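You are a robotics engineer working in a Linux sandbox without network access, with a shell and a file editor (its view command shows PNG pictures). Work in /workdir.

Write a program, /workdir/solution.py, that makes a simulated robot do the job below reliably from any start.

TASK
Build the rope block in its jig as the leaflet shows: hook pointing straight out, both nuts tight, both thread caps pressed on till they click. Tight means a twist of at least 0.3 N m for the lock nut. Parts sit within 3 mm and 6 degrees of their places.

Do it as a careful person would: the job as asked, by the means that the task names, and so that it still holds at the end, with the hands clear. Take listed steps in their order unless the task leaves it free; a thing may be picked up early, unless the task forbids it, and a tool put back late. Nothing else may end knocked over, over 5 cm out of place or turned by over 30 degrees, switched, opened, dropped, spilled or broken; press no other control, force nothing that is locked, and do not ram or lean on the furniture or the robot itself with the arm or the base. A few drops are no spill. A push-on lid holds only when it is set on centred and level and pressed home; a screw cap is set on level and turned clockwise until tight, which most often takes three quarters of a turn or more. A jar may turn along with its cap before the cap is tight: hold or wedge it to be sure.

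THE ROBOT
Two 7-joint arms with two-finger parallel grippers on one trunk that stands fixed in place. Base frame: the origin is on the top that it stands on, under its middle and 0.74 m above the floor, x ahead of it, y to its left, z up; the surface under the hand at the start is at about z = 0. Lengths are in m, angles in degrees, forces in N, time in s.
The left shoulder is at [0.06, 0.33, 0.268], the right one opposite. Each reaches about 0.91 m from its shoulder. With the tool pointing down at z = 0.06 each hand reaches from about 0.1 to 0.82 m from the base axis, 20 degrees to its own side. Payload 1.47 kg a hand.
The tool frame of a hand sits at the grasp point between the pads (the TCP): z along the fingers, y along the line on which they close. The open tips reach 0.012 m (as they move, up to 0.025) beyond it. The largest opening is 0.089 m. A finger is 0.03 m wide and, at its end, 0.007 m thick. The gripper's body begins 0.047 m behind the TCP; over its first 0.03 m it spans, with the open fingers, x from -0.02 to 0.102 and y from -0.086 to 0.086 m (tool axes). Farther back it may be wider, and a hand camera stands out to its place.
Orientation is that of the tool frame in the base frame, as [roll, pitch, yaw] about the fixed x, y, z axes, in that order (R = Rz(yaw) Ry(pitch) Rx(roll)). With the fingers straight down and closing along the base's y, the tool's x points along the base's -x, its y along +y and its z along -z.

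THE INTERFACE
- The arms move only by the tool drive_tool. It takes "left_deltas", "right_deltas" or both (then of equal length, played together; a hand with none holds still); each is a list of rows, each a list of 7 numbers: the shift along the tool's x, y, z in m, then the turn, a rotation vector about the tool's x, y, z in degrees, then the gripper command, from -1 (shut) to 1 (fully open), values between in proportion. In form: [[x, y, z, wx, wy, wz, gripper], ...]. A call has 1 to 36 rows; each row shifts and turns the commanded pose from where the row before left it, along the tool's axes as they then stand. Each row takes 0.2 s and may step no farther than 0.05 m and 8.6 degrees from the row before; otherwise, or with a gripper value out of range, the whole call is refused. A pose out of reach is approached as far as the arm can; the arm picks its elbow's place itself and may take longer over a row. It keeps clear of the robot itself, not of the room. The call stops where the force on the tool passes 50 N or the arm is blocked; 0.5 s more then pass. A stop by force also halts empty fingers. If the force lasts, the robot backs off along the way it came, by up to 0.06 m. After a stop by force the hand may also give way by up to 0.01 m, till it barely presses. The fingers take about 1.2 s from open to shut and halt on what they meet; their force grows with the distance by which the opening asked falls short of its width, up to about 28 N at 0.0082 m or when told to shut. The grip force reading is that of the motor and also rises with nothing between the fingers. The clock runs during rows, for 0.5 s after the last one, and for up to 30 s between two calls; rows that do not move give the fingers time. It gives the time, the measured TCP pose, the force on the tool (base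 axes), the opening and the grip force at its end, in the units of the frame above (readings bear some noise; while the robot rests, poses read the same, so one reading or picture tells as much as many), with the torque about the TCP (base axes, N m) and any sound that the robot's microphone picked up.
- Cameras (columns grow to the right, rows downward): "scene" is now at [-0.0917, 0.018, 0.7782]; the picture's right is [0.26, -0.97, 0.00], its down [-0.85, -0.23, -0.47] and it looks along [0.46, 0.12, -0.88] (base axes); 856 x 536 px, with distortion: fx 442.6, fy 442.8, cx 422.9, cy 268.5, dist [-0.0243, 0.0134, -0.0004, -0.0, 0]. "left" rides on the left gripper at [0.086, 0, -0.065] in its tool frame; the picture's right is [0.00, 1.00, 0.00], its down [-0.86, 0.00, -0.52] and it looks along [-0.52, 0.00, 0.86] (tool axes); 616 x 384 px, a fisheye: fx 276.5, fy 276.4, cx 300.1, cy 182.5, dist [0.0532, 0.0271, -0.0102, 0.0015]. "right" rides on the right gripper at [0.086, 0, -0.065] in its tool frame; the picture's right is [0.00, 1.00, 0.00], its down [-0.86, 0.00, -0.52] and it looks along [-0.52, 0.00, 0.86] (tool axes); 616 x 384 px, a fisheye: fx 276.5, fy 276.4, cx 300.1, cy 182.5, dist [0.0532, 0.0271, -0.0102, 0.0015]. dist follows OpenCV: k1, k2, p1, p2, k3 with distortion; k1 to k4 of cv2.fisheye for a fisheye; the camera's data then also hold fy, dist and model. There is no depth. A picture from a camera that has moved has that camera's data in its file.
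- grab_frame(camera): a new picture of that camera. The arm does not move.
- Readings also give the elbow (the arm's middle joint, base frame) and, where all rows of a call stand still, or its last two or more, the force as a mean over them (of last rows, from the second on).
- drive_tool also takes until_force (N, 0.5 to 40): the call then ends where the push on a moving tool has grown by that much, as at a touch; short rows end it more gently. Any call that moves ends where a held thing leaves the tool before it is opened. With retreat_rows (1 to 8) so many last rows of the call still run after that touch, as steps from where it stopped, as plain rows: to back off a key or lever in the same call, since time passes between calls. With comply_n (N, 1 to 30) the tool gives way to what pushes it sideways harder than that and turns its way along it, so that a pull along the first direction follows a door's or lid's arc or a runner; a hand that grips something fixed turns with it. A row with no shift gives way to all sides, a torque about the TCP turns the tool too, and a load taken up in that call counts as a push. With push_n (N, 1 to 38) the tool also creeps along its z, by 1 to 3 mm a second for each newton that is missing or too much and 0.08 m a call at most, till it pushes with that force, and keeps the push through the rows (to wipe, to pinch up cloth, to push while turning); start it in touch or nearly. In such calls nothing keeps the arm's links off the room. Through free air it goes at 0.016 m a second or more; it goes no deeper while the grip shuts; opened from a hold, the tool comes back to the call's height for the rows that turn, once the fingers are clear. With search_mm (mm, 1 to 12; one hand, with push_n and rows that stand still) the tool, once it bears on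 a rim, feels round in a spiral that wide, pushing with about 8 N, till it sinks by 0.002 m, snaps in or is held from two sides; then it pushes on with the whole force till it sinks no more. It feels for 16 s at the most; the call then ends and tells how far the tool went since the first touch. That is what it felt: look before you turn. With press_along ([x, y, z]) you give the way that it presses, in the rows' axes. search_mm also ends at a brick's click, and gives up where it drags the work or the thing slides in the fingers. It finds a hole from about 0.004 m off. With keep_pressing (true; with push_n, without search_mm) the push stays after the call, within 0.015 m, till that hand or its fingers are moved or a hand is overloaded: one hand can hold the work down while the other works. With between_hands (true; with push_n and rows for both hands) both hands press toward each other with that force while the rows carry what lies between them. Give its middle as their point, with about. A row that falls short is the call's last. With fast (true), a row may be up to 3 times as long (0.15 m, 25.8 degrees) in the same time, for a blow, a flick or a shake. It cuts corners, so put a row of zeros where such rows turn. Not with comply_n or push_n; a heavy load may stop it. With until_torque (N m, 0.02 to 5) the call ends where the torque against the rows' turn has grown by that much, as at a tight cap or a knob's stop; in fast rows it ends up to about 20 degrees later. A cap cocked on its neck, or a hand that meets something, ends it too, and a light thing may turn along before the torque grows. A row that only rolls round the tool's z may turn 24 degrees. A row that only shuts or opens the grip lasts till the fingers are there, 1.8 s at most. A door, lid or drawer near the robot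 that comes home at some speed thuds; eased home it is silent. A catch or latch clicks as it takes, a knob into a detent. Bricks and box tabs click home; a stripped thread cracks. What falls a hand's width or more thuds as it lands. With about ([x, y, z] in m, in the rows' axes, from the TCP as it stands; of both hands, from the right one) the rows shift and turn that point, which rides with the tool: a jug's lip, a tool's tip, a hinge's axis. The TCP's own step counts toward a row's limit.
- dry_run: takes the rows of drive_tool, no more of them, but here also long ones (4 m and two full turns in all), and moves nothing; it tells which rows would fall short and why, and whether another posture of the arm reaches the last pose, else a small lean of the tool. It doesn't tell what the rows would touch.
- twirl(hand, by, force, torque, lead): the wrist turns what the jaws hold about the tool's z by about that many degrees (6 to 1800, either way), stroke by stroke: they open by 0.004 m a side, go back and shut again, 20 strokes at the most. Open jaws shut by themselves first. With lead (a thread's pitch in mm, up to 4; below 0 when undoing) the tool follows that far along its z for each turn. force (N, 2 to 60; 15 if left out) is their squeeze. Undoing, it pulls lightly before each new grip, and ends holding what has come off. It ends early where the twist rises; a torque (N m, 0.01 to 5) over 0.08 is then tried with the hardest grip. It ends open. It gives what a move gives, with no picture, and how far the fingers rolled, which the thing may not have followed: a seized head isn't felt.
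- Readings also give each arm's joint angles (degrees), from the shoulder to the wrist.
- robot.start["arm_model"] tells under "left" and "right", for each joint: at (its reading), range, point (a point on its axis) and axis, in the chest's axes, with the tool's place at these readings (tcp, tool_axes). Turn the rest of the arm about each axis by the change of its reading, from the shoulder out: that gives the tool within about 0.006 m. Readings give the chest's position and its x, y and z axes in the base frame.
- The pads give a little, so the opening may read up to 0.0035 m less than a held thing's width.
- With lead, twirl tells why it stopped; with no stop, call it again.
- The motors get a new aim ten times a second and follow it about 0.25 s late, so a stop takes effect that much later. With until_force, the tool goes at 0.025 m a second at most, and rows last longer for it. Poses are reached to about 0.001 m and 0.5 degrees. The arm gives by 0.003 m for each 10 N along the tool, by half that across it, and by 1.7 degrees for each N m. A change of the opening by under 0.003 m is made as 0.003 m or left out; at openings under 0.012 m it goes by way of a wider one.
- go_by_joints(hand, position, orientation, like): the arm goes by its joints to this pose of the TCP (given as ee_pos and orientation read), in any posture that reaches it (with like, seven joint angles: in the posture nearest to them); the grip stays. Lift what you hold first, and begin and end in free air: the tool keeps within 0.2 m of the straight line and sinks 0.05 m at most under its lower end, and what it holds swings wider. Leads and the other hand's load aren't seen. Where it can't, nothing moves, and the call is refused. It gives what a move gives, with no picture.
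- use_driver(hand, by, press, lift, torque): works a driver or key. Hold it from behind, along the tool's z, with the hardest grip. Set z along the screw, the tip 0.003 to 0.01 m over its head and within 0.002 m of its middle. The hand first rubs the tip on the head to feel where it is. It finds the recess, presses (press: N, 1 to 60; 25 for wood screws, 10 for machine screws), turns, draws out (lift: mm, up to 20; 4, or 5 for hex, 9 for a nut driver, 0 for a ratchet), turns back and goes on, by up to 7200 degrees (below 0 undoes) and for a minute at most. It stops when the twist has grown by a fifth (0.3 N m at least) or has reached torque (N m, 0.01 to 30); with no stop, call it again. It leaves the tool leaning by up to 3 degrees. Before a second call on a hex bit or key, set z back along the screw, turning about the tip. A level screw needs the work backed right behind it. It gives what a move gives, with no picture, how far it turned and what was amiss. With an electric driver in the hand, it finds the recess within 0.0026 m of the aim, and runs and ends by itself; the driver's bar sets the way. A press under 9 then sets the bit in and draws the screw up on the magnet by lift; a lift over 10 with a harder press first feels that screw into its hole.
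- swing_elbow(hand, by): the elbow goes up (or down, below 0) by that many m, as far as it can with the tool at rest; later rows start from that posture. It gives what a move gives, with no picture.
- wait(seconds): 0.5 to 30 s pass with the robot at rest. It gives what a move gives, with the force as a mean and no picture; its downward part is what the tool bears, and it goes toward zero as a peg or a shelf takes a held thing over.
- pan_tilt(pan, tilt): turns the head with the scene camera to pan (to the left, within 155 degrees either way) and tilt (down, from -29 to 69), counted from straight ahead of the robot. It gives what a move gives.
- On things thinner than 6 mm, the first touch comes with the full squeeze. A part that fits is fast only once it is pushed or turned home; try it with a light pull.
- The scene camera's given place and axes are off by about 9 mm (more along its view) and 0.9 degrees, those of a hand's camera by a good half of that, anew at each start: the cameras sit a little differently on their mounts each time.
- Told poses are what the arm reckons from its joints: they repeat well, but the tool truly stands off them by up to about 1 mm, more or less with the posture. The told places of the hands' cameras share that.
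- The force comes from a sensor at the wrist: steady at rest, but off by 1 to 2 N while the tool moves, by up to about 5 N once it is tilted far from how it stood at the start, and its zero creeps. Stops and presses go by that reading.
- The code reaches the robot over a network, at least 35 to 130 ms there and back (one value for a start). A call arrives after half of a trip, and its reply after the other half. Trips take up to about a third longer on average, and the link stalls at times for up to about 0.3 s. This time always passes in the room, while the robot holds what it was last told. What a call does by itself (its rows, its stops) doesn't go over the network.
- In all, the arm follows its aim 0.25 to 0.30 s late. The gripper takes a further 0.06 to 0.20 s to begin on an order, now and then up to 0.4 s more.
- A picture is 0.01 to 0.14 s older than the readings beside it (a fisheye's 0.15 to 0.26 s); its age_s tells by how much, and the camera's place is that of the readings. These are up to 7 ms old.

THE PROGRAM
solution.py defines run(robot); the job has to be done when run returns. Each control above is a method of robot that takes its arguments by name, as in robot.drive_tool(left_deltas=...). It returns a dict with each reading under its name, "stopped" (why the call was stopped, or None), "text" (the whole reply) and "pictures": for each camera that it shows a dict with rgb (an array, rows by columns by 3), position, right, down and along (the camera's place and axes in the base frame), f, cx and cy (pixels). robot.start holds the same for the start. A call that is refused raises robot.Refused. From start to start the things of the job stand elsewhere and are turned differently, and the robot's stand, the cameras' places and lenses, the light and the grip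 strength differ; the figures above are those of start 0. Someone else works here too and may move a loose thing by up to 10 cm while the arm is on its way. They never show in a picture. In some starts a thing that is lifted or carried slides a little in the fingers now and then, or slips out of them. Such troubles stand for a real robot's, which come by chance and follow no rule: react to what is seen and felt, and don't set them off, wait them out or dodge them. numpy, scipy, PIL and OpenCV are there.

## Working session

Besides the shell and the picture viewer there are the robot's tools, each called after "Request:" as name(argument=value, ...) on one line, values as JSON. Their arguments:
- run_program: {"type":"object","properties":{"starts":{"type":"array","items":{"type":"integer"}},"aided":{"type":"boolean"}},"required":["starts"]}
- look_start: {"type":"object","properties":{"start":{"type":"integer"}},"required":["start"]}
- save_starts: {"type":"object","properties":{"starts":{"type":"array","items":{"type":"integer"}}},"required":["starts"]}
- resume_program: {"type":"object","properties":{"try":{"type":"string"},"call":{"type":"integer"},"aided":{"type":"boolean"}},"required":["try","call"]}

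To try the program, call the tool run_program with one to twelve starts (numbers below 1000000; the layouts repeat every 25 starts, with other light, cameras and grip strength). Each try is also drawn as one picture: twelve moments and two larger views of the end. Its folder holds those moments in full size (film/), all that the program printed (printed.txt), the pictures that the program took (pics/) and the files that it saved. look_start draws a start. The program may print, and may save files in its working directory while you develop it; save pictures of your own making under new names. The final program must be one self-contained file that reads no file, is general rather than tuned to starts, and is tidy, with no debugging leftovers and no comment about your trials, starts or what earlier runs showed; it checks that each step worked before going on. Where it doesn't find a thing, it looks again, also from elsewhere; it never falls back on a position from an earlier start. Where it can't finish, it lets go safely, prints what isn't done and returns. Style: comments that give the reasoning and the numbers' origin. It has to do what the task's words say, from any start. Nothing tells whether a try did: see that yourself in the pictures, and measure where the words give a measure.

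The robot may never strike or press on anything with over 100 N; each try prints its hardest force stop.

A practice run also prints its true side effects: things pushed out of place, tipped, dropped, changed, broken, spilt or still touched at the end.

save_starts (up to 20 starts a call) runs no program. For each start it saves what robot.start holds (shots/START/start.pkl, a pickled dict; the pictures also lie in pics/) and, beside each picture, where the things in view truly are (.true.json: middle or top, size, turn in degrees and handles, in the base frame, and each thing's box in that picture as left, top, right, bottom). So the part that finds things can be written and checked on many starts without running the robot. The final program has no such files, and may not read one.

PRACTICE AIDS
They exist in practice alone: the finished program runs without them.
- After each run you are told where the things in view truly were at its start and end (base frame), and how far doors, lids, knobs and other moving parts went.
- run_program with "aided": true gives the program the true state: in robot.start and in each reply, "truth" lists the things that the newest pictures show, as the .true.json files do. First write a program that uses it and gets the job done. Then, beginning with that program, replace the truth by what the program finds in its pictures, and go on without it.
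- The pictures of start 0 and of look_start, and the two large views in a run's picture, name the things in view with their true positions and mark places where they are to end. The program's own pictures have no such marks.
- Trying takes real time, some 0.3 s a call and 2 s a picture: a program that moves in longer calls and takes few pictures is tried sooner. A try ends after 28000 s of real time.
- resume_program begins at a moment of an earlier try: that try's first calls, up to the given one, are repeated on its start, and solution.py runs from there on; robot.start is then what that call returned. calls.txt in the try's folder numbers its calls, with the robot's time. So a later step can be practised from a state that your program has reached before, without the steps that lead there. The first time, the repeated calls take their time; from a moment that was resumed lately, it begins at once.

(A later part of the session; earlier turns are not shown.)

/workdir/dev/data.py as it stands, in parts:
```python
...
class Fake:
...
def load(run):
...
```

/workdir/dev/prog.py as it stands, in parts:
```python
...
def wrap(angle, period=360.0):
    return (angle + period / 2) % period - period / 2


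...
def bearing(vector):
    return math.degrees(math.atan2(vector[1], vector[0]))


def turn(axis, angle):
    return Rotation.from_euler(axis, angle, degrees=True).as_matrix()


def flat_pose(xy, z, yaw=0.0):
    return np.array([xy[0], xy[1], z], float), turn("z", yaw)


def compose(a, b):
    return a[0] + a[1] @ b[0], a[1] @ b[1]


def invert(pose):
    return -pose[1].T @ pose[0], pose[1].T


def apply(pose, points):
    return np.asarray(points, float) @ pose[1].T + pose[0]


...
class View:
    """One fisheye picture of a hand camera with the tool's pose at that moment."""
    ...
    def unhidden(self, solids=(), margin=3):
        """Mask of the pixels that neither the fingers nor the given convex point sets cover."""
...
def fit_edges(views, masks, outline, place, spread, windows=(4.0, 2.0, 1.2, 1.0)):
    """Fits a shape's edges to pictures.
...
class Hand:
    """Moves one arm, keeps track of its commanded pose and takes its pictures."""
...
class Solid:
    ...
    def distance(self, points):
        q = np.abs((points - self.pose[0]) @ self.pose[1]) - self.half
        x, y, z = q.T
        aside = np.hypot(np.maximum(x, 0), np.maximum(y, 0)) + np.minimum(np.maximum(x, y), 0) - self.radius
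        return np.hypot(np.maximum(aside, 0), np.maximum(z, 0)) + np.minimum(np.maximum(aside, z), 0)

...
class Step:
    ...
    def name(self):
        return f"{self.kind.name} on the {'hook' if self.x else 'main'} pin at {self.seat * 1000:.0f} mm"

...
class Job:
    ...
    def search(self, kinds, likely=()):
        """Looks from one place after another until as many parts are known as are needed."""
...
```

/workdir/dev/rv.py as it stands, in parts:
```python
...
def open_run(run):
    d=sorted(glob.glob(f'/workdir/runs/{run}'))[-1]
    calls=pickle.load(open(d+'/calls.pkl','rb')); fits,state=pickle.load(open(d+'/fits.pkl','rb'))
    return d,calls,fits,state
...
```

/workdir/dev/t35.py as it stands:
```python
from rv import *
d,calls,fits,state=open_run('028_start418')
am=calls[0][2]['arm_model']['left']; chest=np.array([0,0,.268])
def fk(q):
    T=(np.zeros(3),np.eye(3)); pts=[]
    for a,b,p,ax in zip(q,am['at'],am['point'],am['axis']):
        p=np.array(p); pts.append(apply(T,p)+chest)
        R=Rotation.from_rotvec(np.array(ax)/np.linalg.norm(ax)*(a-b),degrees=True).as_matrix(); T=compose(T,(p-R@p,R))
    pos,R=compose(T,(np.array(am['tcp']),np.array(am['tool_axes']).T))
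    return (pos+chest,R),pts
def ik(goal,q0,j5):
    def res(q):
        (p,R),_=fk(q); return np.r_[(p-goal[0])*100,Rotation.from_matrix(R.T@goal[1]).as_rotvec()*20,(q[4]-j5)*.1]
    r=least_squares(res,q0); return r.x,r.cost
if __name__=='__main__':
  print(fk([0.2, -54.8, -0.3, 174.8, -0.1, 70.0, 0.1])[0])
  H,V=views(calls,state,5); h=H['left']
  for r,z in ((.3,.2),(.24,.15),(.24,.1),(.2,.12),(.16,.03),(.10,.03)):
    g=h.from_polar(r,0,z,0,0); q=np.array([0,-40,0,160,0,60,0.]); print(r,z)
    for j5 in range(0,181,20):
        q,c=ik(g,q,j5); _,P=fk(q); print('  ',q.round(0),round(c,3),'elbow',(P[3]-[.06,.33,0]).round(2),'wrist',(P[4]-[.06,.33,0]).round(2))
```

```bash
cd /workdir; awk '/===== divider plate on the main pin at 28/{f=1} /===== brass/{f=0} f' runs/028_start414/log.txt | cut -c1-150 | grep -v feel_for; awk '/===== divider plate on the main pin at 48/{f=1} /===== spacer/{f=0} f' runs/028_start412/log.txt | cut -c1-150| grep -v feel_for
```

```text
[178 271s] ===== divider plate on the main pin at 28 mm
[178 271s] choose divider plate [ 0.34  -0.305] right [28, 5, 4, 85, 0]
[184 280s]    fit measure [2.29 0.43] -0.0 q 1.0
[187 284s] lower -0.2 F[-0.1, 0.0, -0.6] M[0.0, -0.01, 0.01]
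[188 285s] grip 58.1
[197 294s]    fit measure_held [ 1.06 -0.01] 3.3 q 0.59
[197 294s]    fit measure_pins [-0.15  0.19] -0.1 q 0.89
[200 299s] lower 65.5 F[0.2, 0.3, -1.8] M[-0.04, 0.03, -0.01]
[203 303s] lower 57.7 F[-0.5, 0.3, -1.9] M[-0.04, -0.07, 0.0]
[206 307s] lower 49.7 F[-0.1, -0.2, -1.5] M[0.05, -0.02, 0.0]
[209 310s] lower 46.0 F[-0.2, -0.5, -0.1] M[0.03, -0.04, 0.03]
[236 346s]    fit measure_held [-2.89  0.17] -1.9 q 0.29
[236 346s] spare_place [ 0.44 -0.18  0.  ]
[239 352s] lower -0.4 F[-0.1, 0.5, -0.9] M[0.0, -0.03, -0.01]
[241 355s] choose divider plate [ 0.44 -0.18] right [41, 22, 2, 2, 0]
[245 358s]    fit measure [0.67 0.1 ] -8.1 q 1.0
[245 358s]    fit measure [ 2.6  -0.62] -0.4 q 1.0
[248 362s] lower 0.2 F[-0.4, 0.3, -0.8] M[-0.04, -0.04, 0.01]
[249 364s] grip 58.1
[258 372s]    fit measure_held [ 0.62 -0.08] 2.1 q 0.71
[258 372s]    fit measure_pins [-1.64 -0.22] -1.2 q 0.9
[261 378s] lower 60.3 F[0.5, 0.2, -1.8] M[-0.02, -0.11, 0.05]
[264 381s] lower 54.1 F[1.3, 0.4, -2.1] M[-0.05, -0.06, 0.07]
[267 386s] lower 45.1 F[2.3, -0.2, -2.0] M[-0.01, -0.04, 0.11]
[272 393s] lower 39.5 F[2.2, -0.3, -2.1] M[-0.05, -0.02, 0.0]
[275 396s] lower 36.4 F[2.8, -0.3, -2.5] M[-0.02, -0.02, 0.01]
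[280 403s] lower 34.8 F[3.1, -0.2, -2.2] M[-0.06, -0.07, 0.19]
[291 420s] lower 33.1 F[2.2, 1.7, -2.0] M[0.04, -0.08, 0.01]
[302 436s] lower 28.6 F[2.5, 2.7, -1.6] M[-0.02, -0.08, 0.0]
[305 440s] lower 24.6 F[2.1, 2.2, -2.0] M[0.05, -0.1, -0.01]
[308 443s] lower 20.5 F[2.7, 2.4, -1.9] M[0.0, -0.02, 0.0]
[312 449s] lower 16.6 F[3.1, 2.8, -2.1] M[-0.05, -0.03, 0.01]
[315 452s] lower 14.4 F[2.9, 2.3, -1.8] M[0.03, -0.1, -0.01]
[328 465s]    fit measure_held [ 0.03 -0.  ] 1.1 q 0.66
[328 465s]    fit measure_pins [ 1.83 -0.14] 1.0 q 0.92
[329 466s] !! divider plate on the main pin at 28 mm: the right arm did not arrive: it fell short
[330 467s] spare_place [0.17 0.09 0.  ]
[333 473s] lower 1.7 F[-0.3, 0.3, -0.9] M[-0.06, -0.05, 0.02]
[336 477s] choose divider plate [0.17 0.09] left [26, -65, 2, -36, 0]
[343 487s]    fit measure [2.96 0.36] -0.0 q 0.82
[343 487s]    fit measure [-2.27  0.14] -1.5 q 1.0
[346 491s] lower -0.1 F[0.0, -0.1, 0.2] M[0.02, 0.0, 0.01]
[347 492s] grip 58.1
[356 500s]    fit measure_held [0.04 0.02] 0.2 q 0.68
[356 500s]    fit measure_pins [-0.17 -0.11] -0.1 q 0.95
[360 516s] lower 0.1 F[0.0, -0.2, -1.0] M[0.04, 0.01, 0.0]
[365 522s]    fit measure_pins [-0.14  0.18] -0.1 q 0.88
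[365 522s] seated divider plate on the main pin at 28 mm True
[278 431s] ===== divider plate on the main pin at 48 mm
[285 442s]    fit measure [1.16 1.32] 0.2 q 0.9
[288 446s] lower 2.9 F[-0.1, 0.8, 0.6] M[-0.07, 0.04, 0.0]
[290 451s] drag divider plate [ 0.07 -0.    0.  ] True
[290 451s] choose divider plate [ 0.308 -0.309] right [25, 5, 4, 89, 0]
[296 460s]    fit measure [0.24 1.31] -0.5 q 0.98
[299 464s] lower 0.1 F[0.3, 0.7, 0.4] M[-0.11, 0.04, -0.02]
[300 466s] grip 58.1
[309 474s]    fit measure_held [-0.01  0.07] 0.3 q 0.98
[309 474s]    fit measure_pins [-0.01  0.56] 0.0 q 0.8
[312 485s] lower 24.0 F[-0.3, 0.5, -0.7] M[-0.06, -0.04, -0.03]
[315 488s] lower 21.0 F[-0.3, 0.1, -0.9] M[-0.02, 0.06, -0.02]
[318 492s] lower 17.6 F[-0.9, 0.2, -0.9] M[-0.02, 0.01, -0.06]
[321 495s] lower 14.6 F[-0.6, 0.1, -1.0] M[-0.04, 0.03, -0.05]
[324 498s] lower 11.8 F[-0.6, 0.2, -1.3] M[-0.04, 0.08, -0.07]
[327 502s] lower 10.1 F[-0.8, 0.0, -1.1] M[0.0, 0.0, -0.07]
[333 510s] lower 7.4 F[-1.1, -0.2, -0.1] M[-0.07, 0.06, -0.18]
[342 524s] lower 4.6 F[-0.5, 0.8, -1.3] M[-0.03, 0.01, -0.03]
[345 527s] lower 1.7 F[-0.9, -0.4, -0.2] M[0.02, 0.0, -0.05]
[350 532s]    fit measure_pins [-0.4   0.31] 0.9 q 0.82
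[350 532s] seated divider plate on the main pin at 48 mm True
```

```bash
cd /workdir/dev; python3 - <<'E'
from rv import *
d,calls,fits,state=open_run('028_start414')
# integrate commanded rows from the last go_by_joints
aim=None
for i,(n,k,r) in enumerate(calls[:331]):
    if n=='go_by_joints' and k['hand']=='right': aim=(np.array(k['position']),Rotation.from_euler('xyz',k['orientation'],degrees=True).as_matrix())
    if n=='grab_frame' and i in(197,258,328):
        for t in r['truth']:
            if 'divider' in t['name'] and t['centre'][2]>.05: print('   truth',{a:b for a,b in t.items() if a not in('box','size')})
    if n=='drive_tool' and 'right_deltas' in k and i>255:
        print(i,len(k['right_deltas']),'push' if 'push_n' in k else k.get('until_force',''),round(sum(x[2] for x in k['right_deltas'])*1e3,1),r['right_ee_pos'],r['right_ft_force'],(r['stopped'] or '')[:18], [f'{a}: {b}'[:150] for a,b in r.items() if not a.startswith(('left','right','chest','truth','text','pictures','time','head','stopped'))]) if i<280 or i>312 else None
E
cd ..; python3 - <<'E'
import glob,re,collections,numpy as np
Q=collections.defaultdict(list)
for f in sorted(glob.glob('runs/02[58]_*/log.txt')):
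    for l in open(f):
        if '=====' in l: step=l.split('===== ')[1].split(' on ')[0]
        m=re.search(r'measure_held \[(.*)\] (\S+) q (\S+)',l)
        if m: Q[step].append((float(m[3]),f[5:8]+f[14:17],round(float(np.hypot(*map(float,m[1].split()))),1),float(m[2])))
for k,v in Q.items(): v.sort(); print(k,len(v),'median',v[len(v)//2][0],v[:7])
E
```

```text
   truth {'name': 'divider plate', 'centre': [0.239, -0.076, 0.136], 'yaw': -90.0, 'tilt': 4, 'foot_top_z': [0.13, 0.141]}
256 6  0.0 [0.2389, -0.0616, 0.1572] [0.3, 0.0, -2.1]  []
   truth {'name': 'divider plate', 'centre': [0.239, -0.076, 0.136], 'yaw': -90.0, 'tilt': 3, 'foot_top_z': [0.132, 0.14]}
259 3  -0.1 [0.2987, -0.0288, 0.1574] [0.1, 0.4, -1.6]  []
260 6  35.0 [0.2983, -0.0287, 0.1221] [0.1, 0.2, -2.0]  []
261 36 1.5 43.0 [0.2989, -0.0292, 0.1123] [0.5, 0.2, -1.8] stopped in row 11  []
262 5 push 0.0 [0.2985, -0.029, 0.1073] [1.9, -2.3, -0.6]  []
263 1  0.0 [0.298, -0.0294, 0.107] [2.2, -1.1, -1.2]  []
264 36 1.5 42.4 [0.2983, -0.0296, 0.1061] [1.3, 0.4, -2.1] stopped in row 3 ( []
265 5 push 0.0 [0.2977, -0.0297, 0.1018] [2.0, -2.4, -0.8]  []
266 1  0.0 [0.2974, -0.0298, 0.1018] [1.9, -0.4, -0.9]  []
267 36 1.5 42.7 [0.2968, -0.0302, 0.0971] [2.3, -0.2, -2.0] stopped in row 6 ( []
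268 5 push 0.0 [0.2977, -0.0297, 0.0961] [3.8, -1.2, 0.7]  []
269 5 push -0.0 [0.2978, -0.0298, 0.0958] [3.0, 0.3, 1.2]  []
270 5 push 0.0 [0.2968, -0.0294, 0.0942] [2.8, -1.4, -0.4]  []
271 1  0.0 [0.2966, -0.0294, 0.0941] [2.7, -0.5, -1.2]  []
272 36 1.5 42.2 [0.296, -0.0299, 0.0915] [2.2, -0.3, -2.1] stopped in row 4 ( []
273 5 push 0.0 [0.2963, -0.0297, 0.0899] [3.4, -1.9, 0.7]  []
274 1  0.0 [0.2959, -0.0297, 0.0901] [3.7, -1.0, 0.6]  []
275 32 1.5 37.9 [0.2962, -0.0299, 0.0884] [2.8, -0.3, -2.5] stopped in row 3 ( []
276 5 push 0.0 [0.2964, -0.0298, 0.088] [3.8, -0.9, 0.3]  []
277 5 push -0.0 [0.2963, -0.0304, 0.0874] [2.9, -0.3, 0.2]  []
278 5 push 0.0 [0.2963, -0.0298, 0.0867] [4.6, -3.4, 1.0]  []
279 1  -0.0 [0.2961, -0.0299, 0.0868] [3.8, -1.3, 0.6]  []
313 5 push 0.0 [0.2972, -0.0312, 0.0666] [5.9, 1.6, 0.5]  []
314 1  -0.0 [0.2972, -0.0312, 0.0666] [5.5, 1.8, 0.3]  []
315 13 1.5 14.6 [0.2973, -0.0313, 0.0664] [2.9, 2.3, -1.8] stopped in row 1 ( []
316 5 push 0.0 [0.2975, -0.0312, 0.0654] [6.2, 1.6, 0.1]  []
317 5 push -0.0 [0.2975, -0.0317, 0.0649] [4.1, 4.3, -0.7]  []
318 5 push 0.0 [0.2981, -0.0314, 0.0623] [5.9, 1.8, 0.1]  []
319 1  -0.0 [0.2983, -0.0314, 0.062] [4.5, 3.8, 0.2]  []
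320 5  -95.2 [0.2957, -0.034, 0.1557] [-0.2, 0.6, -2.2]  []
322 4  0.0 [0.2363, -0.0577, 0.1558] [0.2, 0.4, -1.7]  []
326 6  0.0 [0.3562, -0.0639, 0.1558] [0.1, 0.5, -1.8]  []
   truth {'name': 'divider plate', 'centre': [0.356, -0.079, 0.134], 'yaw': -92.0, 'tilt': 2, 'foot_top_z': [0.13, 0.138]}
329 3  0.1 [0.2974, -0.0331, 0.1548] [0.1, 0.5, -1.7]  []
330 1  -5.2 [0.2975, -0.0324, 0.1612] [0.3, 0.1, -1.7]  []
spacer 44 median 0.81 [(0.71, '028418', 0.2, -0.0), (0.72, '025304', 0.6, 0.0), (0.72, '028404', 0.4, 0.0), (0.73, '028420', 0.9, 0.0), (0.74, '025304', 0.3, 0.0), (0.74, '028419', 0.3, 0.0), (0.75, '028404', 0.6, -0.0)]
sheave 44 median 0.67 [(0.55, '025320', 0.2, -0.0), (0.59, '025315', 0.3, -0.0), (0.6, '028420', 0.5, -0.0), (0.63, '025308', 0.6, 0.0), (0.64, '025308', 0.5, 0.0), (0.64, '028411', 0.5, -0.0), (0.64, '028412', 0.1, -0.0)]
divider plate 38 median 0.9 [(0.29, '028414', 2.9, -1.9), (0.34, '025308', 3.8, 7.4), (0.59, '028414', 1.1, 3.3), (0.66, '028414', 0.0, 1.1), (0.68, '028414', 0.0, 0.2), (0.71, '028414', 0.6, 2.1), (0.78, '025318', 0.4, 0.3)]
brass bush 16 median 0.75 [(0.62, '025317', 0.9, 0.0), (0.65, '028404', 0.5, -0.0), (0.68, '028414', 0.8, -0.0), (0.69, '028422', 0.4, 0.0), (0.69, '028423', 0.5, 0.0), (0.7, '028411', 0.6, 0.0), (0.72, '028420', 0.4, 0.0)]
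hook 34 median 0.64 [(0.28, '025304', 4.8, -2.2), (0.3, '025304', 2.8, 0.1), (0.33, '025304', 4.7, 0.4), (0.34, '025304', 1.5, 1.4), (0.37, '025304', 5.1, -2.0), (0.4, '025304', 1.9, 2.3), (0.4, '025304', 4.6, -3.9)]
top plate 11 median 0.95 [(0.67, '028414', 3.3, 0.7), (0.91, '028419', 0.2, -0.1), (0.94, '028411', 0.0, -0.3), (0.94, '028422', 0.3, 0.0), (0.94, '028423', 0.0, 0.1), (0.95, '025308', 0.5, 0.0), (0.95, '025315', 0.8, -0.1)]
lock nut 20 median 1.0 [(0.77, '028423', 0.2, -31.2), (0.81, '028420', 0.5, -30.0), (0.9, '028420', 0.6, 0.4), (0.95, '025308', 0.4, -6.9), (0.95, '028404', 0.6, -6.8), (0.95, '028412', 0.6, 1.3), (0.95, '028419', 0.4, -7.0)]
thread cap 23 median 0.89 [(0.52, '025308', 4.3, -0.0), (0.61, '028423', 0.5, -0.0), (0.67, '028412', 0.5, 0.0), (0.67, '028412', 5.1, -0.0), (0.72, '028423', 0.6, -0.0), (0.74, '028412', 4.9, 0.0), (0.78, '028420', 0.2, -0.0)]
```

```bash
cd /workdir/dev; cat > t37.py <<'E'
from rv import *
import copy
KS={s.kind.name:s.kind for s in STEPS}
for run in sys.argv[1:]:
    d,calls,fits,state=open_run(run); L=open(d+'/log.txt').read().splitlines()
    rb=Fake(calls[0][2]); H={n:Hand(rb,n) for n in('left','right')}
    for h,m in zip(H.values(),state[0]['mounts']): h.mount=m
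    for f in fits:
        if f['who']!='measure_held': continue
        kind=KS[[l for l in L[:f['line']] if '=====' in l][-1].split('===== ')[1].split(' on ')[0]]
        if not kind.tail: continue
        c=f['calls'][0]; name=calls[c][1]['camera']; h=H[name]; h.reply=calls[c-1][2]
        v=View(h,calls[c][2]['pictures'][name]); tool=v.tool; v.tool=flat_pose((0,0),0)
        T=[t for t in calls[c][2].get('truth',[]) if t['name'].split()[-1]==kind.name.split()[-1] and t['centre'][2]>.1]
        pose=f['pose']
        def place(x): return compose(pose,(x[:3],turn('z',x[3])@turn('y',x[4])@turn('x',x[5]))),None
        x,q=fit_edges([v],[v.unhidden()],lambda x,eye:kind.edges(eye),place,(.001,.001,.001,2,2,1),(3,2,1.5,1,1))
        p=place(x)[0]; dd=compose(invert(f['start']),p); d0=compose(invert(f['start']),pose); w=compose(tool,p)
        print(run[-3:],c,kind.name[:4],'tailx %+d'%round(p[1][0,0]),'old',(d0[0][:2]*1e3).round(1),'%.1f q%.2f'%(bearing(d0[1][:,0]),f['q']),'new',(dd[0]*1e3).round(1),'yaw %.1f pitch %.1f roll %.1f q%.2f'%(bearing(dd[1][:,0]),x[4],x[5],q),'tilt %.1f'%np.degrees(np.arccos(w[1][2,2])),'| true',[(t.get('tilt'),round(wrap(t['yaw']-bearing(w[1][:,0])),1)) for t in T])
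E
python3 t37.py 028_start414 028_start412 028_start404 028_start419 025_start308 028_start420 2>&1 | cut -c1-200
```

```text
414 197 divi tailx -1 old [ 1.1 -0. ] 3.3 q0.59 new [-0.6 -0.1  0.8] yaw 0.2 pitch 3.7 roll 0.1 q0.94 tilt 3.8 | true [(4, -0.2)]
414 236 divi tailx -1 old [-2.9  0.2] -1.9 q0.29 new [-3.   0.3  0.8] yaw 1.7 pitch -4.1 roll -0.2 q0.33 tilt 4.2 | true [(24, -4.5)]
414 258 divi tailx -1 old [ 0.6 -0.1] 2.1 q0.71 new [-0.7 -0.1  0.9] yaw 0.5 pitch 2.5 roll 0.0 q0.93 tilt 2.7 | true [(3, -0.4)]
414 328 divi tailx -1 old [ 0. -0.] 1.1 q0.66 new [-1.2  0.1  1. ] yaw -0.3 pitch 2.3 roll 0.2 q1.00 tilt 2.2 | true [(2, -0.4)]
414 356 divi tailx +1 old [0. 0.] 0.2 q0.68 new [ 0.4 -0.1  0.9] yaw 0.2 pitch 0.2 roll -0.2 q0.97 tilt 0.3 | true [(0, 0.0)]
414 440 hook tailx +1 old [-0.2 -0.3] -0.0 q0.74 new [-0.  -0.6  0.2] yaw 0.1 pitch -0.3 roll -1.4 q0.82 tilt 1.6 | true [(0, -1.0)]
414 476 divi tailx -1 old [ 0.4 -0. ] -0.0 q0.97 new [-0.7 -0.1  1.1] yaw -0.1 pitch 0.3 roll -0.1 q0.97 tilt 0.3 | true [(0, -0.0)]
414 588 top  tailx -1 old [-3.3  0.2] 0.7 q0.67 new [-5.2 -0.   2. ] yaw 1.0 pitch 1.5 roll -0.4 q0.64 tilt 1.4 | true [(3, -0.2)]
412 184 divi tailx -1 old [0.5 0. ] -0.4 q0.81 new [-0.4  0.   1. ] yaw 0.1 pitch 0.0 roll -0.1 q0.91 tilt 0.1 | true [(0, -0.5)]
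412 269 hook tailx +1 old [-0.  -0.6] 0.1 q0.69 new [ 0.2 -0.3  0.6] yaw 0.0 pitch -0.3 roll -1.3 q0.81 tilt 1.3 | true [(0, 0.1)]
412 309 divi tailx -1 old [-0.   0.1] 0.3 q0.98 new [-0.6  0.1  0.7] yaw 0.1 pitch 0.1 roll 0.1 q0.99 tilt 0.3 | true [(0, -0.3)]
412 434 top  tailx -1 old [0. 0.] 0.3 q0.95 new [-0.4  0.   0.5] yaw 0.3 pitch -0.0 roll -0.1 q0.94 tilt 0.2 | true [(0, 0.1)]
404 181 divi tailx -1 old [ 0.5 -0.1] -0.1 q0.96 new [-0.3 -0.2  0.9] yaw -0.2 pitch 0.1 roll 0.0 q0.97 tilt 0.2 | true [(0, -0.4)]
404 303 hook tailx +1 old [0.  0.1] -0.5 q0.82 new [ 0.1 -0.2 -0. ] yaw -0.4 pitch -0.4 roll -1.4 q0.86 tilt 1.6 | true [(0, -0.5)]
404 332 divi tailx -1 old [ 0.2 -0.1] 0.0 q0.96 new [-0.5 -0.1  0.8] yaw 0.0 pitch 0.2 roll 0.1 q0.98 tilt 0.3 | true [(0, 0.1)]
404 459 top  tailx -1 old [-0.1 -0.1] -0.1 q0.95 new [-0.7 -0.1  0.6] yaw -0.2 pitch 0.0 roll -0.0 q0.98 tilt 0.1 | true [(0, 0.4)]
419 181 divi tailx -1 old [ 0.4 -0.2] -0.1 q0.89 new [-0.3 -0.1  0.8] yaw -0.0 pitch 0.1 roll 0.2 q0.92 tilt 0.2 | true [(0, -0.0)]
419 266 hook tailx +1 old [ 0.5 -0.1] 0.3 q0.85 new [ 0.3 -0.4 -0.3] yaw 0.3 pitch 0.3 roll -1.3 q0.91 tilt 1.4 | true [(0, -0.2)]
419 314 divi tailx -1 old [ 0.8 -0.1] 0.1 q0.96 new [ 0.1 -0.1  0.7] yaw 0.1 pitch 0.1 roll -0.0 q0.98 tilt 0.0 | true [(0, 0.4)]
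419 416 top  tailx -1 old [ 0.1 -0.2] -0.1 q0.91 new [-0.1 -0.1  0.3] yaw -0.1 pitch -0.1 roll 0.2 q0.93 tilt 0.2 | true [(0, -0.4)]
308 179 divi tailx -1 old [ 0.2 -0.1] -0.4 q0.87 new [-0.4 -0.   0.7] yaw -0.3 pitch 0.3 roll 0.1 q0.88 tilt 0.5 | true [(0, -0.0)]
308 263 divi tailx -1 old [-3.4  1.7] 7.4 q0.34 new [-2.2  1.6 -0.3] yaw 5.6 pitch -2.2 roll 2.4 q0.40 tilt 3.2 | true [(11, -4.9)]
308 314 divi tailx -1 old [ 0.7 -0.1] 0.1 q1.00 new [-0.1 -0.1  0.8] yaw 0.0 pitch 0.1 roll -0.1 q1.00 tilt 0.1 | true [(0, 0.5)]
308 408 hook tailx +1 old [-0.3  0.4] -0.8 q0.86 new [-0.2 -0.   0.3] yaw -0.4 pitch -0.1 roll -1.5 q0.83 tilt 1.6 | true [(0, -0.3)]
308 505 divi tailx +1 old [0.5 0.1] 0.1 q0.81 new [0.7 0.  0.7] yaw 0.1 pitch 0.4 roll -0.4 q0.96 tilt 0.6 | true [(0, 0.2)]
308 647 top  tailx -1 old [ 0.5 -0.1] 0.0 q0.95 new [-0.  -0.1  0.5] yaw 0.2 pitch 0.0 roll -0.1 q0.96 tilt 0.2 | true [(0, 0.0)]
420 181 divi tailx -1 old [ 0.5 -0.1] 0.2 q0.84 new [-0.7 -0.2  1.2] yaw 0.2 pitch 0.3 roll -0.1 q0.86 tilt 0.3 | true [(0, 0.3)]
420 276 hook tailx +1 old [-0.1 -0.2] 0.5 q0.77 new [ 0.  -0.4  0.2] yaw 0.5 pitch -0.1 roll -1.4 q0.84 tilt 1.3 | true [(0, -0.6)]
420 308 divi tailx -1 old [ 0.6 -0.1] -0.5 q0.81 new [-1.1 -0.2  1.7] yaw -0.4 pitch 0.4 roll 0.0 q0.94 tilt 0.2 | true [(0, 0.2)]
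420 401 top  tailx -1 old [ 0.8 -0.1] -0.2 q0.96 new [ 0.2 -0.1  0.6] yaw -0.2 pitch 0.0 roll 0.0 q0.97 tilt 0.1 | true [(0, -0.3)]
```

```bash
cd /workdir/dev; cat > t38.py <<'E'
from rv import *
KS={s.kind.name:s.kind for s in STEPS}
R={}
for run in sys.argv[1:]:
    d,calls,fits,state=open_run(run); L=open(d+'/log.txt').read().splitlines()
    rb=Fake(calls[0][2]); H={n:Hand(rb,n) for n in('left','right')}
    for h,m in zip(H.values(),state[0]['mounts']): h.mount=m
    for f in fits:
        if f['who'] not in('measure_held','measure') or f['q']<.75: continue
        kind=KS[[l for l in L[:f['line']] if '=====' in l][-1].split('===== ')[1].split(' on ')[0]]
        if not(kind.foot or kind is SHEAVE) or len(f['px'][0])!=len(kind.edges(None)[0]): continue
        c=f['calls'][0]; name=calls[c][1]['camera']; h=H[name]; h.reply=calls[c-1][2]
        v=View(h,calls[c][2]['pictures'][name]); pose=f['pose']
        if f['who']!='measure': v.tool=flat_pose((0,0),0)
        def place(x): return compose(pose,(x[:3],turn('z',x[3]))),None
        pts,tan=kind.edges(None)
        x,q=fit_edges([v],[v.unhidden()],lambda x,eye:(pts+np.cross(tan,UP)*x[4]*np.where(np.minimum(np.linalg.norm(pts[:,:2],axis=1),np.linalg.norm(pts[:,:2]-[PIN_GAP,0],axis=1))<.012,0,1)[:,None],tan),place,(.001,.001,.002,2 if kind.foot else 1e-3,.0005),(2,1.5,1,1))
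        R.setdefault((kind.name,f['who']),[]).append((x[2]*1e3,x[4]*1e3,q))
for k,v in R.items(): print(k,len(v),'z,grow,q mean',np.mean(v,0).round(2),'sd',np.std(v,0).round(2))
E
python3 t38.py 028_start4{04,11,12,19,20,22,23,17,18}
```

```text
('sheave', 'measure') 30 z,grow,q mean [-0.51  0.16  0.93] sd [1.22 0.24 0.05]
('divider plate', 'measure') 26 z,grow,q mean [-0.18  0.35  0.99] sd [0.69 0.12 0.01]
('divider plate', 'measure_held') 18 z,grow,q mean [-0.15  0.35  0.94] sd [0.2  0.08 0.05]
('top plate', 'measure') 7 z,grow,q mean [0.03 0.21 1.  ] sd [0.2  0.06 0.01]
('top plate', 'measure_held') 7 z,grow,q mean [0.16 0.17 0.95] sd [0.09 0.03 0.02]
('sheave', 'measure_held') 3 z,grow,q mean [0.44 0.12 0.81] sd [0.06 0.08 0.02]
```

```bash
cd /workdir/dev; python3 - <<'E'
from t35 import *
a=np.array([0.2,-34.2,-0.1,127.6,-0.1,86.9,0.3]); 
for b in ([59.3,-9.5,-51.1,103.0,172.5,-82.7,-170.4],):
  for u in np.linspace(0,1,11):
    q=a+(np.array(b)-a)*u; T,P=fk(q); o=np.array([.06,.33,0])
    print(round(u,1),'tcp',(T[0]-o).round(2),'cam',(apply(T,(.11,0,-.07))-o).round(2),'elbow',(P[3]-o).round(2),'wrist',(P[4]-o).round(2))
for run in ('009','016','002'):
  for r in sorted(glob.glob('/workdir/runs/02[0-8]_start*')):
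    if int(r.split('start')[1])%25==int(run) and __import__('os').path.exists(r+'/fits.pkl'):
        try:
            fits,state=pickle.load(open(r+'/fits.pkl','rb')); w=state[0]['bench']['walls'][0]
            print(r[-12:],[round(float(w.distance(np.array([[.06,y,.5]]))[0]),3) for y in(.33,-.33)])
        except Exception as e: print(r[-12:],repr(e)[:50])
E
```

```text
0.0 tcp [ 0.3  -0.    0.35] cam [0.41 0.   0.42] elbow [-0.12  0.    0.54] wrist [ 0.23 -0.    0.6 ]
0.1 tcp [ 0.38 -0.07  0.4 ] cam [ 0.46 -0.06  0.5 ] elbow [-0.11  0.02  0.54] wrist [0.24 0.01 0.6 ]
0.2 tcp [ 0.45 -0.09  0.47] cam [ 0.49 -0.07  0.59] elbow [-0.09  0.03  0.55] wrist [0.25 0.02 0.6 ]
0.3 tcp [ 0.5  -0.07  0.54] cam [ 0.5  -0.03  0.67] elbow [-0.08  0.04  0.55] wrist [0.27 0.02 0.6 ]
0.4 tcp [ 0.54 -0.01  0.58] cam [0.5  0.03 0.7 ] elbow [-0.06  0.05  0.56] wrist [0.29 0.02 0.6 ]
0.5 tcp [0.56 0.06 0.57] cam [0.5  0.09 0.69] elbow [-0.05  0.05  0.56] wrist [0.3  0.02 0.6 ]
0.6 tcp [0.55 0.12 0.52] cam [0.5  0.13 0.64] elbow [-0.03  0.05  0.56] wrist [0.32 0.02 0.6 ]
0.7 tcp [0.51 0.14 0.45] cam [0.49 0.14 0.58] elbow [-0.01  0.05  0.56] wrist [0.33 0.02 0.6 ]
0.8 tcp [0.45 0.12 0.39] cam [0.48 0.13 0.51] elbow [0.   0.05 0.56] wrist [0.35 0.01 0.6 ]
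0.9 tcp [0.38 0.07 0.35] cam [0.45 0.08 0.45] elbow [0.02 0.04 0.56] wrist [ 0.36 -0.    0.6 ]
1.0 tcp [ 0.3  -0.    0.35] cam [ 0.41 -0.    0.42] elbow [0.03 0.03 0.56] wrist [ 0.37 -0.01  0.6 ]
025_start309 [0.166, 0.826]
023_start216 [0.159, 0.819]
023_start202 [0.995, 0.335]
```

```bash
cd /workdir/dev; cat ed.py; cat t12.py; python3 - <<'E'
from ed import *
import inspect
print(inspect.signature(rep),inspect.signature(between))
E
```

```text
import glob
def rep(old,new,count=1):
    hits=[f for f in sorted(glob.glob('/workdir/src/[a-z]_*.py')) if old in open(f).read()]
    assert len(hits)==1 or (count==0 and hits),(len(hits),old)
    for f in hits:
        s=open(f).read(); assert count==0 or s.count(old)==count,(s.count(old),old)
        open(f,'w').write(s.replace(old,new))
def between(a,b,new):
    "replaces from the start of a up to (not including) b"
    hits=[f for f in sorted(glob.glob('/workdir/src/[a-z]_*.py')) if a in open(f).read()]
    assert len(hits)==1,(len(hits),a)
    s=open(hits[0]).read(); assert s.count(a)==1,a; i=s.index(a); k=s.index(b,i) if b else len(s)
    open(hits[0],'w').write(s[:i]+new+s[k:])
# offline check of the planner on all layouts, from the truth
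from t7 import *
from lay import layout
import time,sys
start=pickle.load(open('/workdir/shots/0/start.pkl','rb'))
def make(L):
    T=layout(L); j=Job(Fake(start)); b=j.bench
    t=([t for t in T if 'pinned' in t['name']] or [dict(centre={12:(.3,-.046),18:(.25,.004)}.get(L),yaw=-90)])[0]; b.jig=b.plate=flat_pose(np.array(t['centre'][:2])-.016*heading(t['yaw']),0,t['yaw'])
    lf=[t for t in T if 'leaf' in t['name']]
    if lf: t=lf[0]; b.set_leaflet(flat_pose(np.array(t['centre'][:2])-.0965*heading(t['yaw']+90),0,t['yaw']))
    b.loose=[Part(*true_pose(t)) for t in T if t['name'][:6] in K]; b.set_rack()
    c=apply(b.jig,[.42,.03,0])[:2]; b.set_spanner(np.array([c+u*b.jig[1][:2,1] for u in(-.04,0,.04)]))
    j.chart=Map(*TABLE,.01); j.chart.weight[:]=1; j.chart.total[:]=1
    return j
if __name__=='__main__':
  for L in map(int,sys.argv[1:]) if sys.argv[1:] else range(25):
    j=make(L); b=j.bench; o=[]; t0=time.time()
    if b.walls: o.append(f'wall {min(b.walls[0].distance(p.pose[0][None])[0] for p in b.loose):.2f} ')
    for s in STEPS:
        try:
            c=j.choose(s)
            if not c:
                if not b.lying(s.kind): raise Trouble('no '+s.kind.name)
                p=b.lying(s.kind)[0]; sh=j.better_place(p,s); o.append(f'<DRAG {s.kind.name} {sh if sh is None else sh.round(2)}>')
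                if sh is None: raise Trouble('stuck')
                p.pose=p.pose[0]+sh,p.pose[1]; c=j.choose(s)
            h,p,g=c; pose=compose(p.pose,g); P=h.polar(pose); gap=b.clearance(h,pose,s.kind.opening(),b.obstacles(h,p)); b.loose.remove(p)
            d=j.seat_pose(h,s,g) is not None
            if not d: h.aim=raised(pose,.045); j.held=Part(s.kind,invert(g)); j.spare_place(h,s)
            o.append(h.name[0]+(f'[{s.kind.name[:6]} r{P[0]:.2f} roll{P[3]:.0f} lean{P[4]:.0f} gap{gap*1e3:.0f}{"" if d else " RELAY"}]' if abs(P[4])>1 or not d or (gap<.004 and not s.kind.foot) else ''))
        except Trouble as e: o.append(f'<{e}>')
        b.built.append(Part(s.kind,flat_pose((s.x,0),s.seat)))
    print(L,round(time.time()-t0),''.join(o))
(old, new, count=1) (a, b, new)
```

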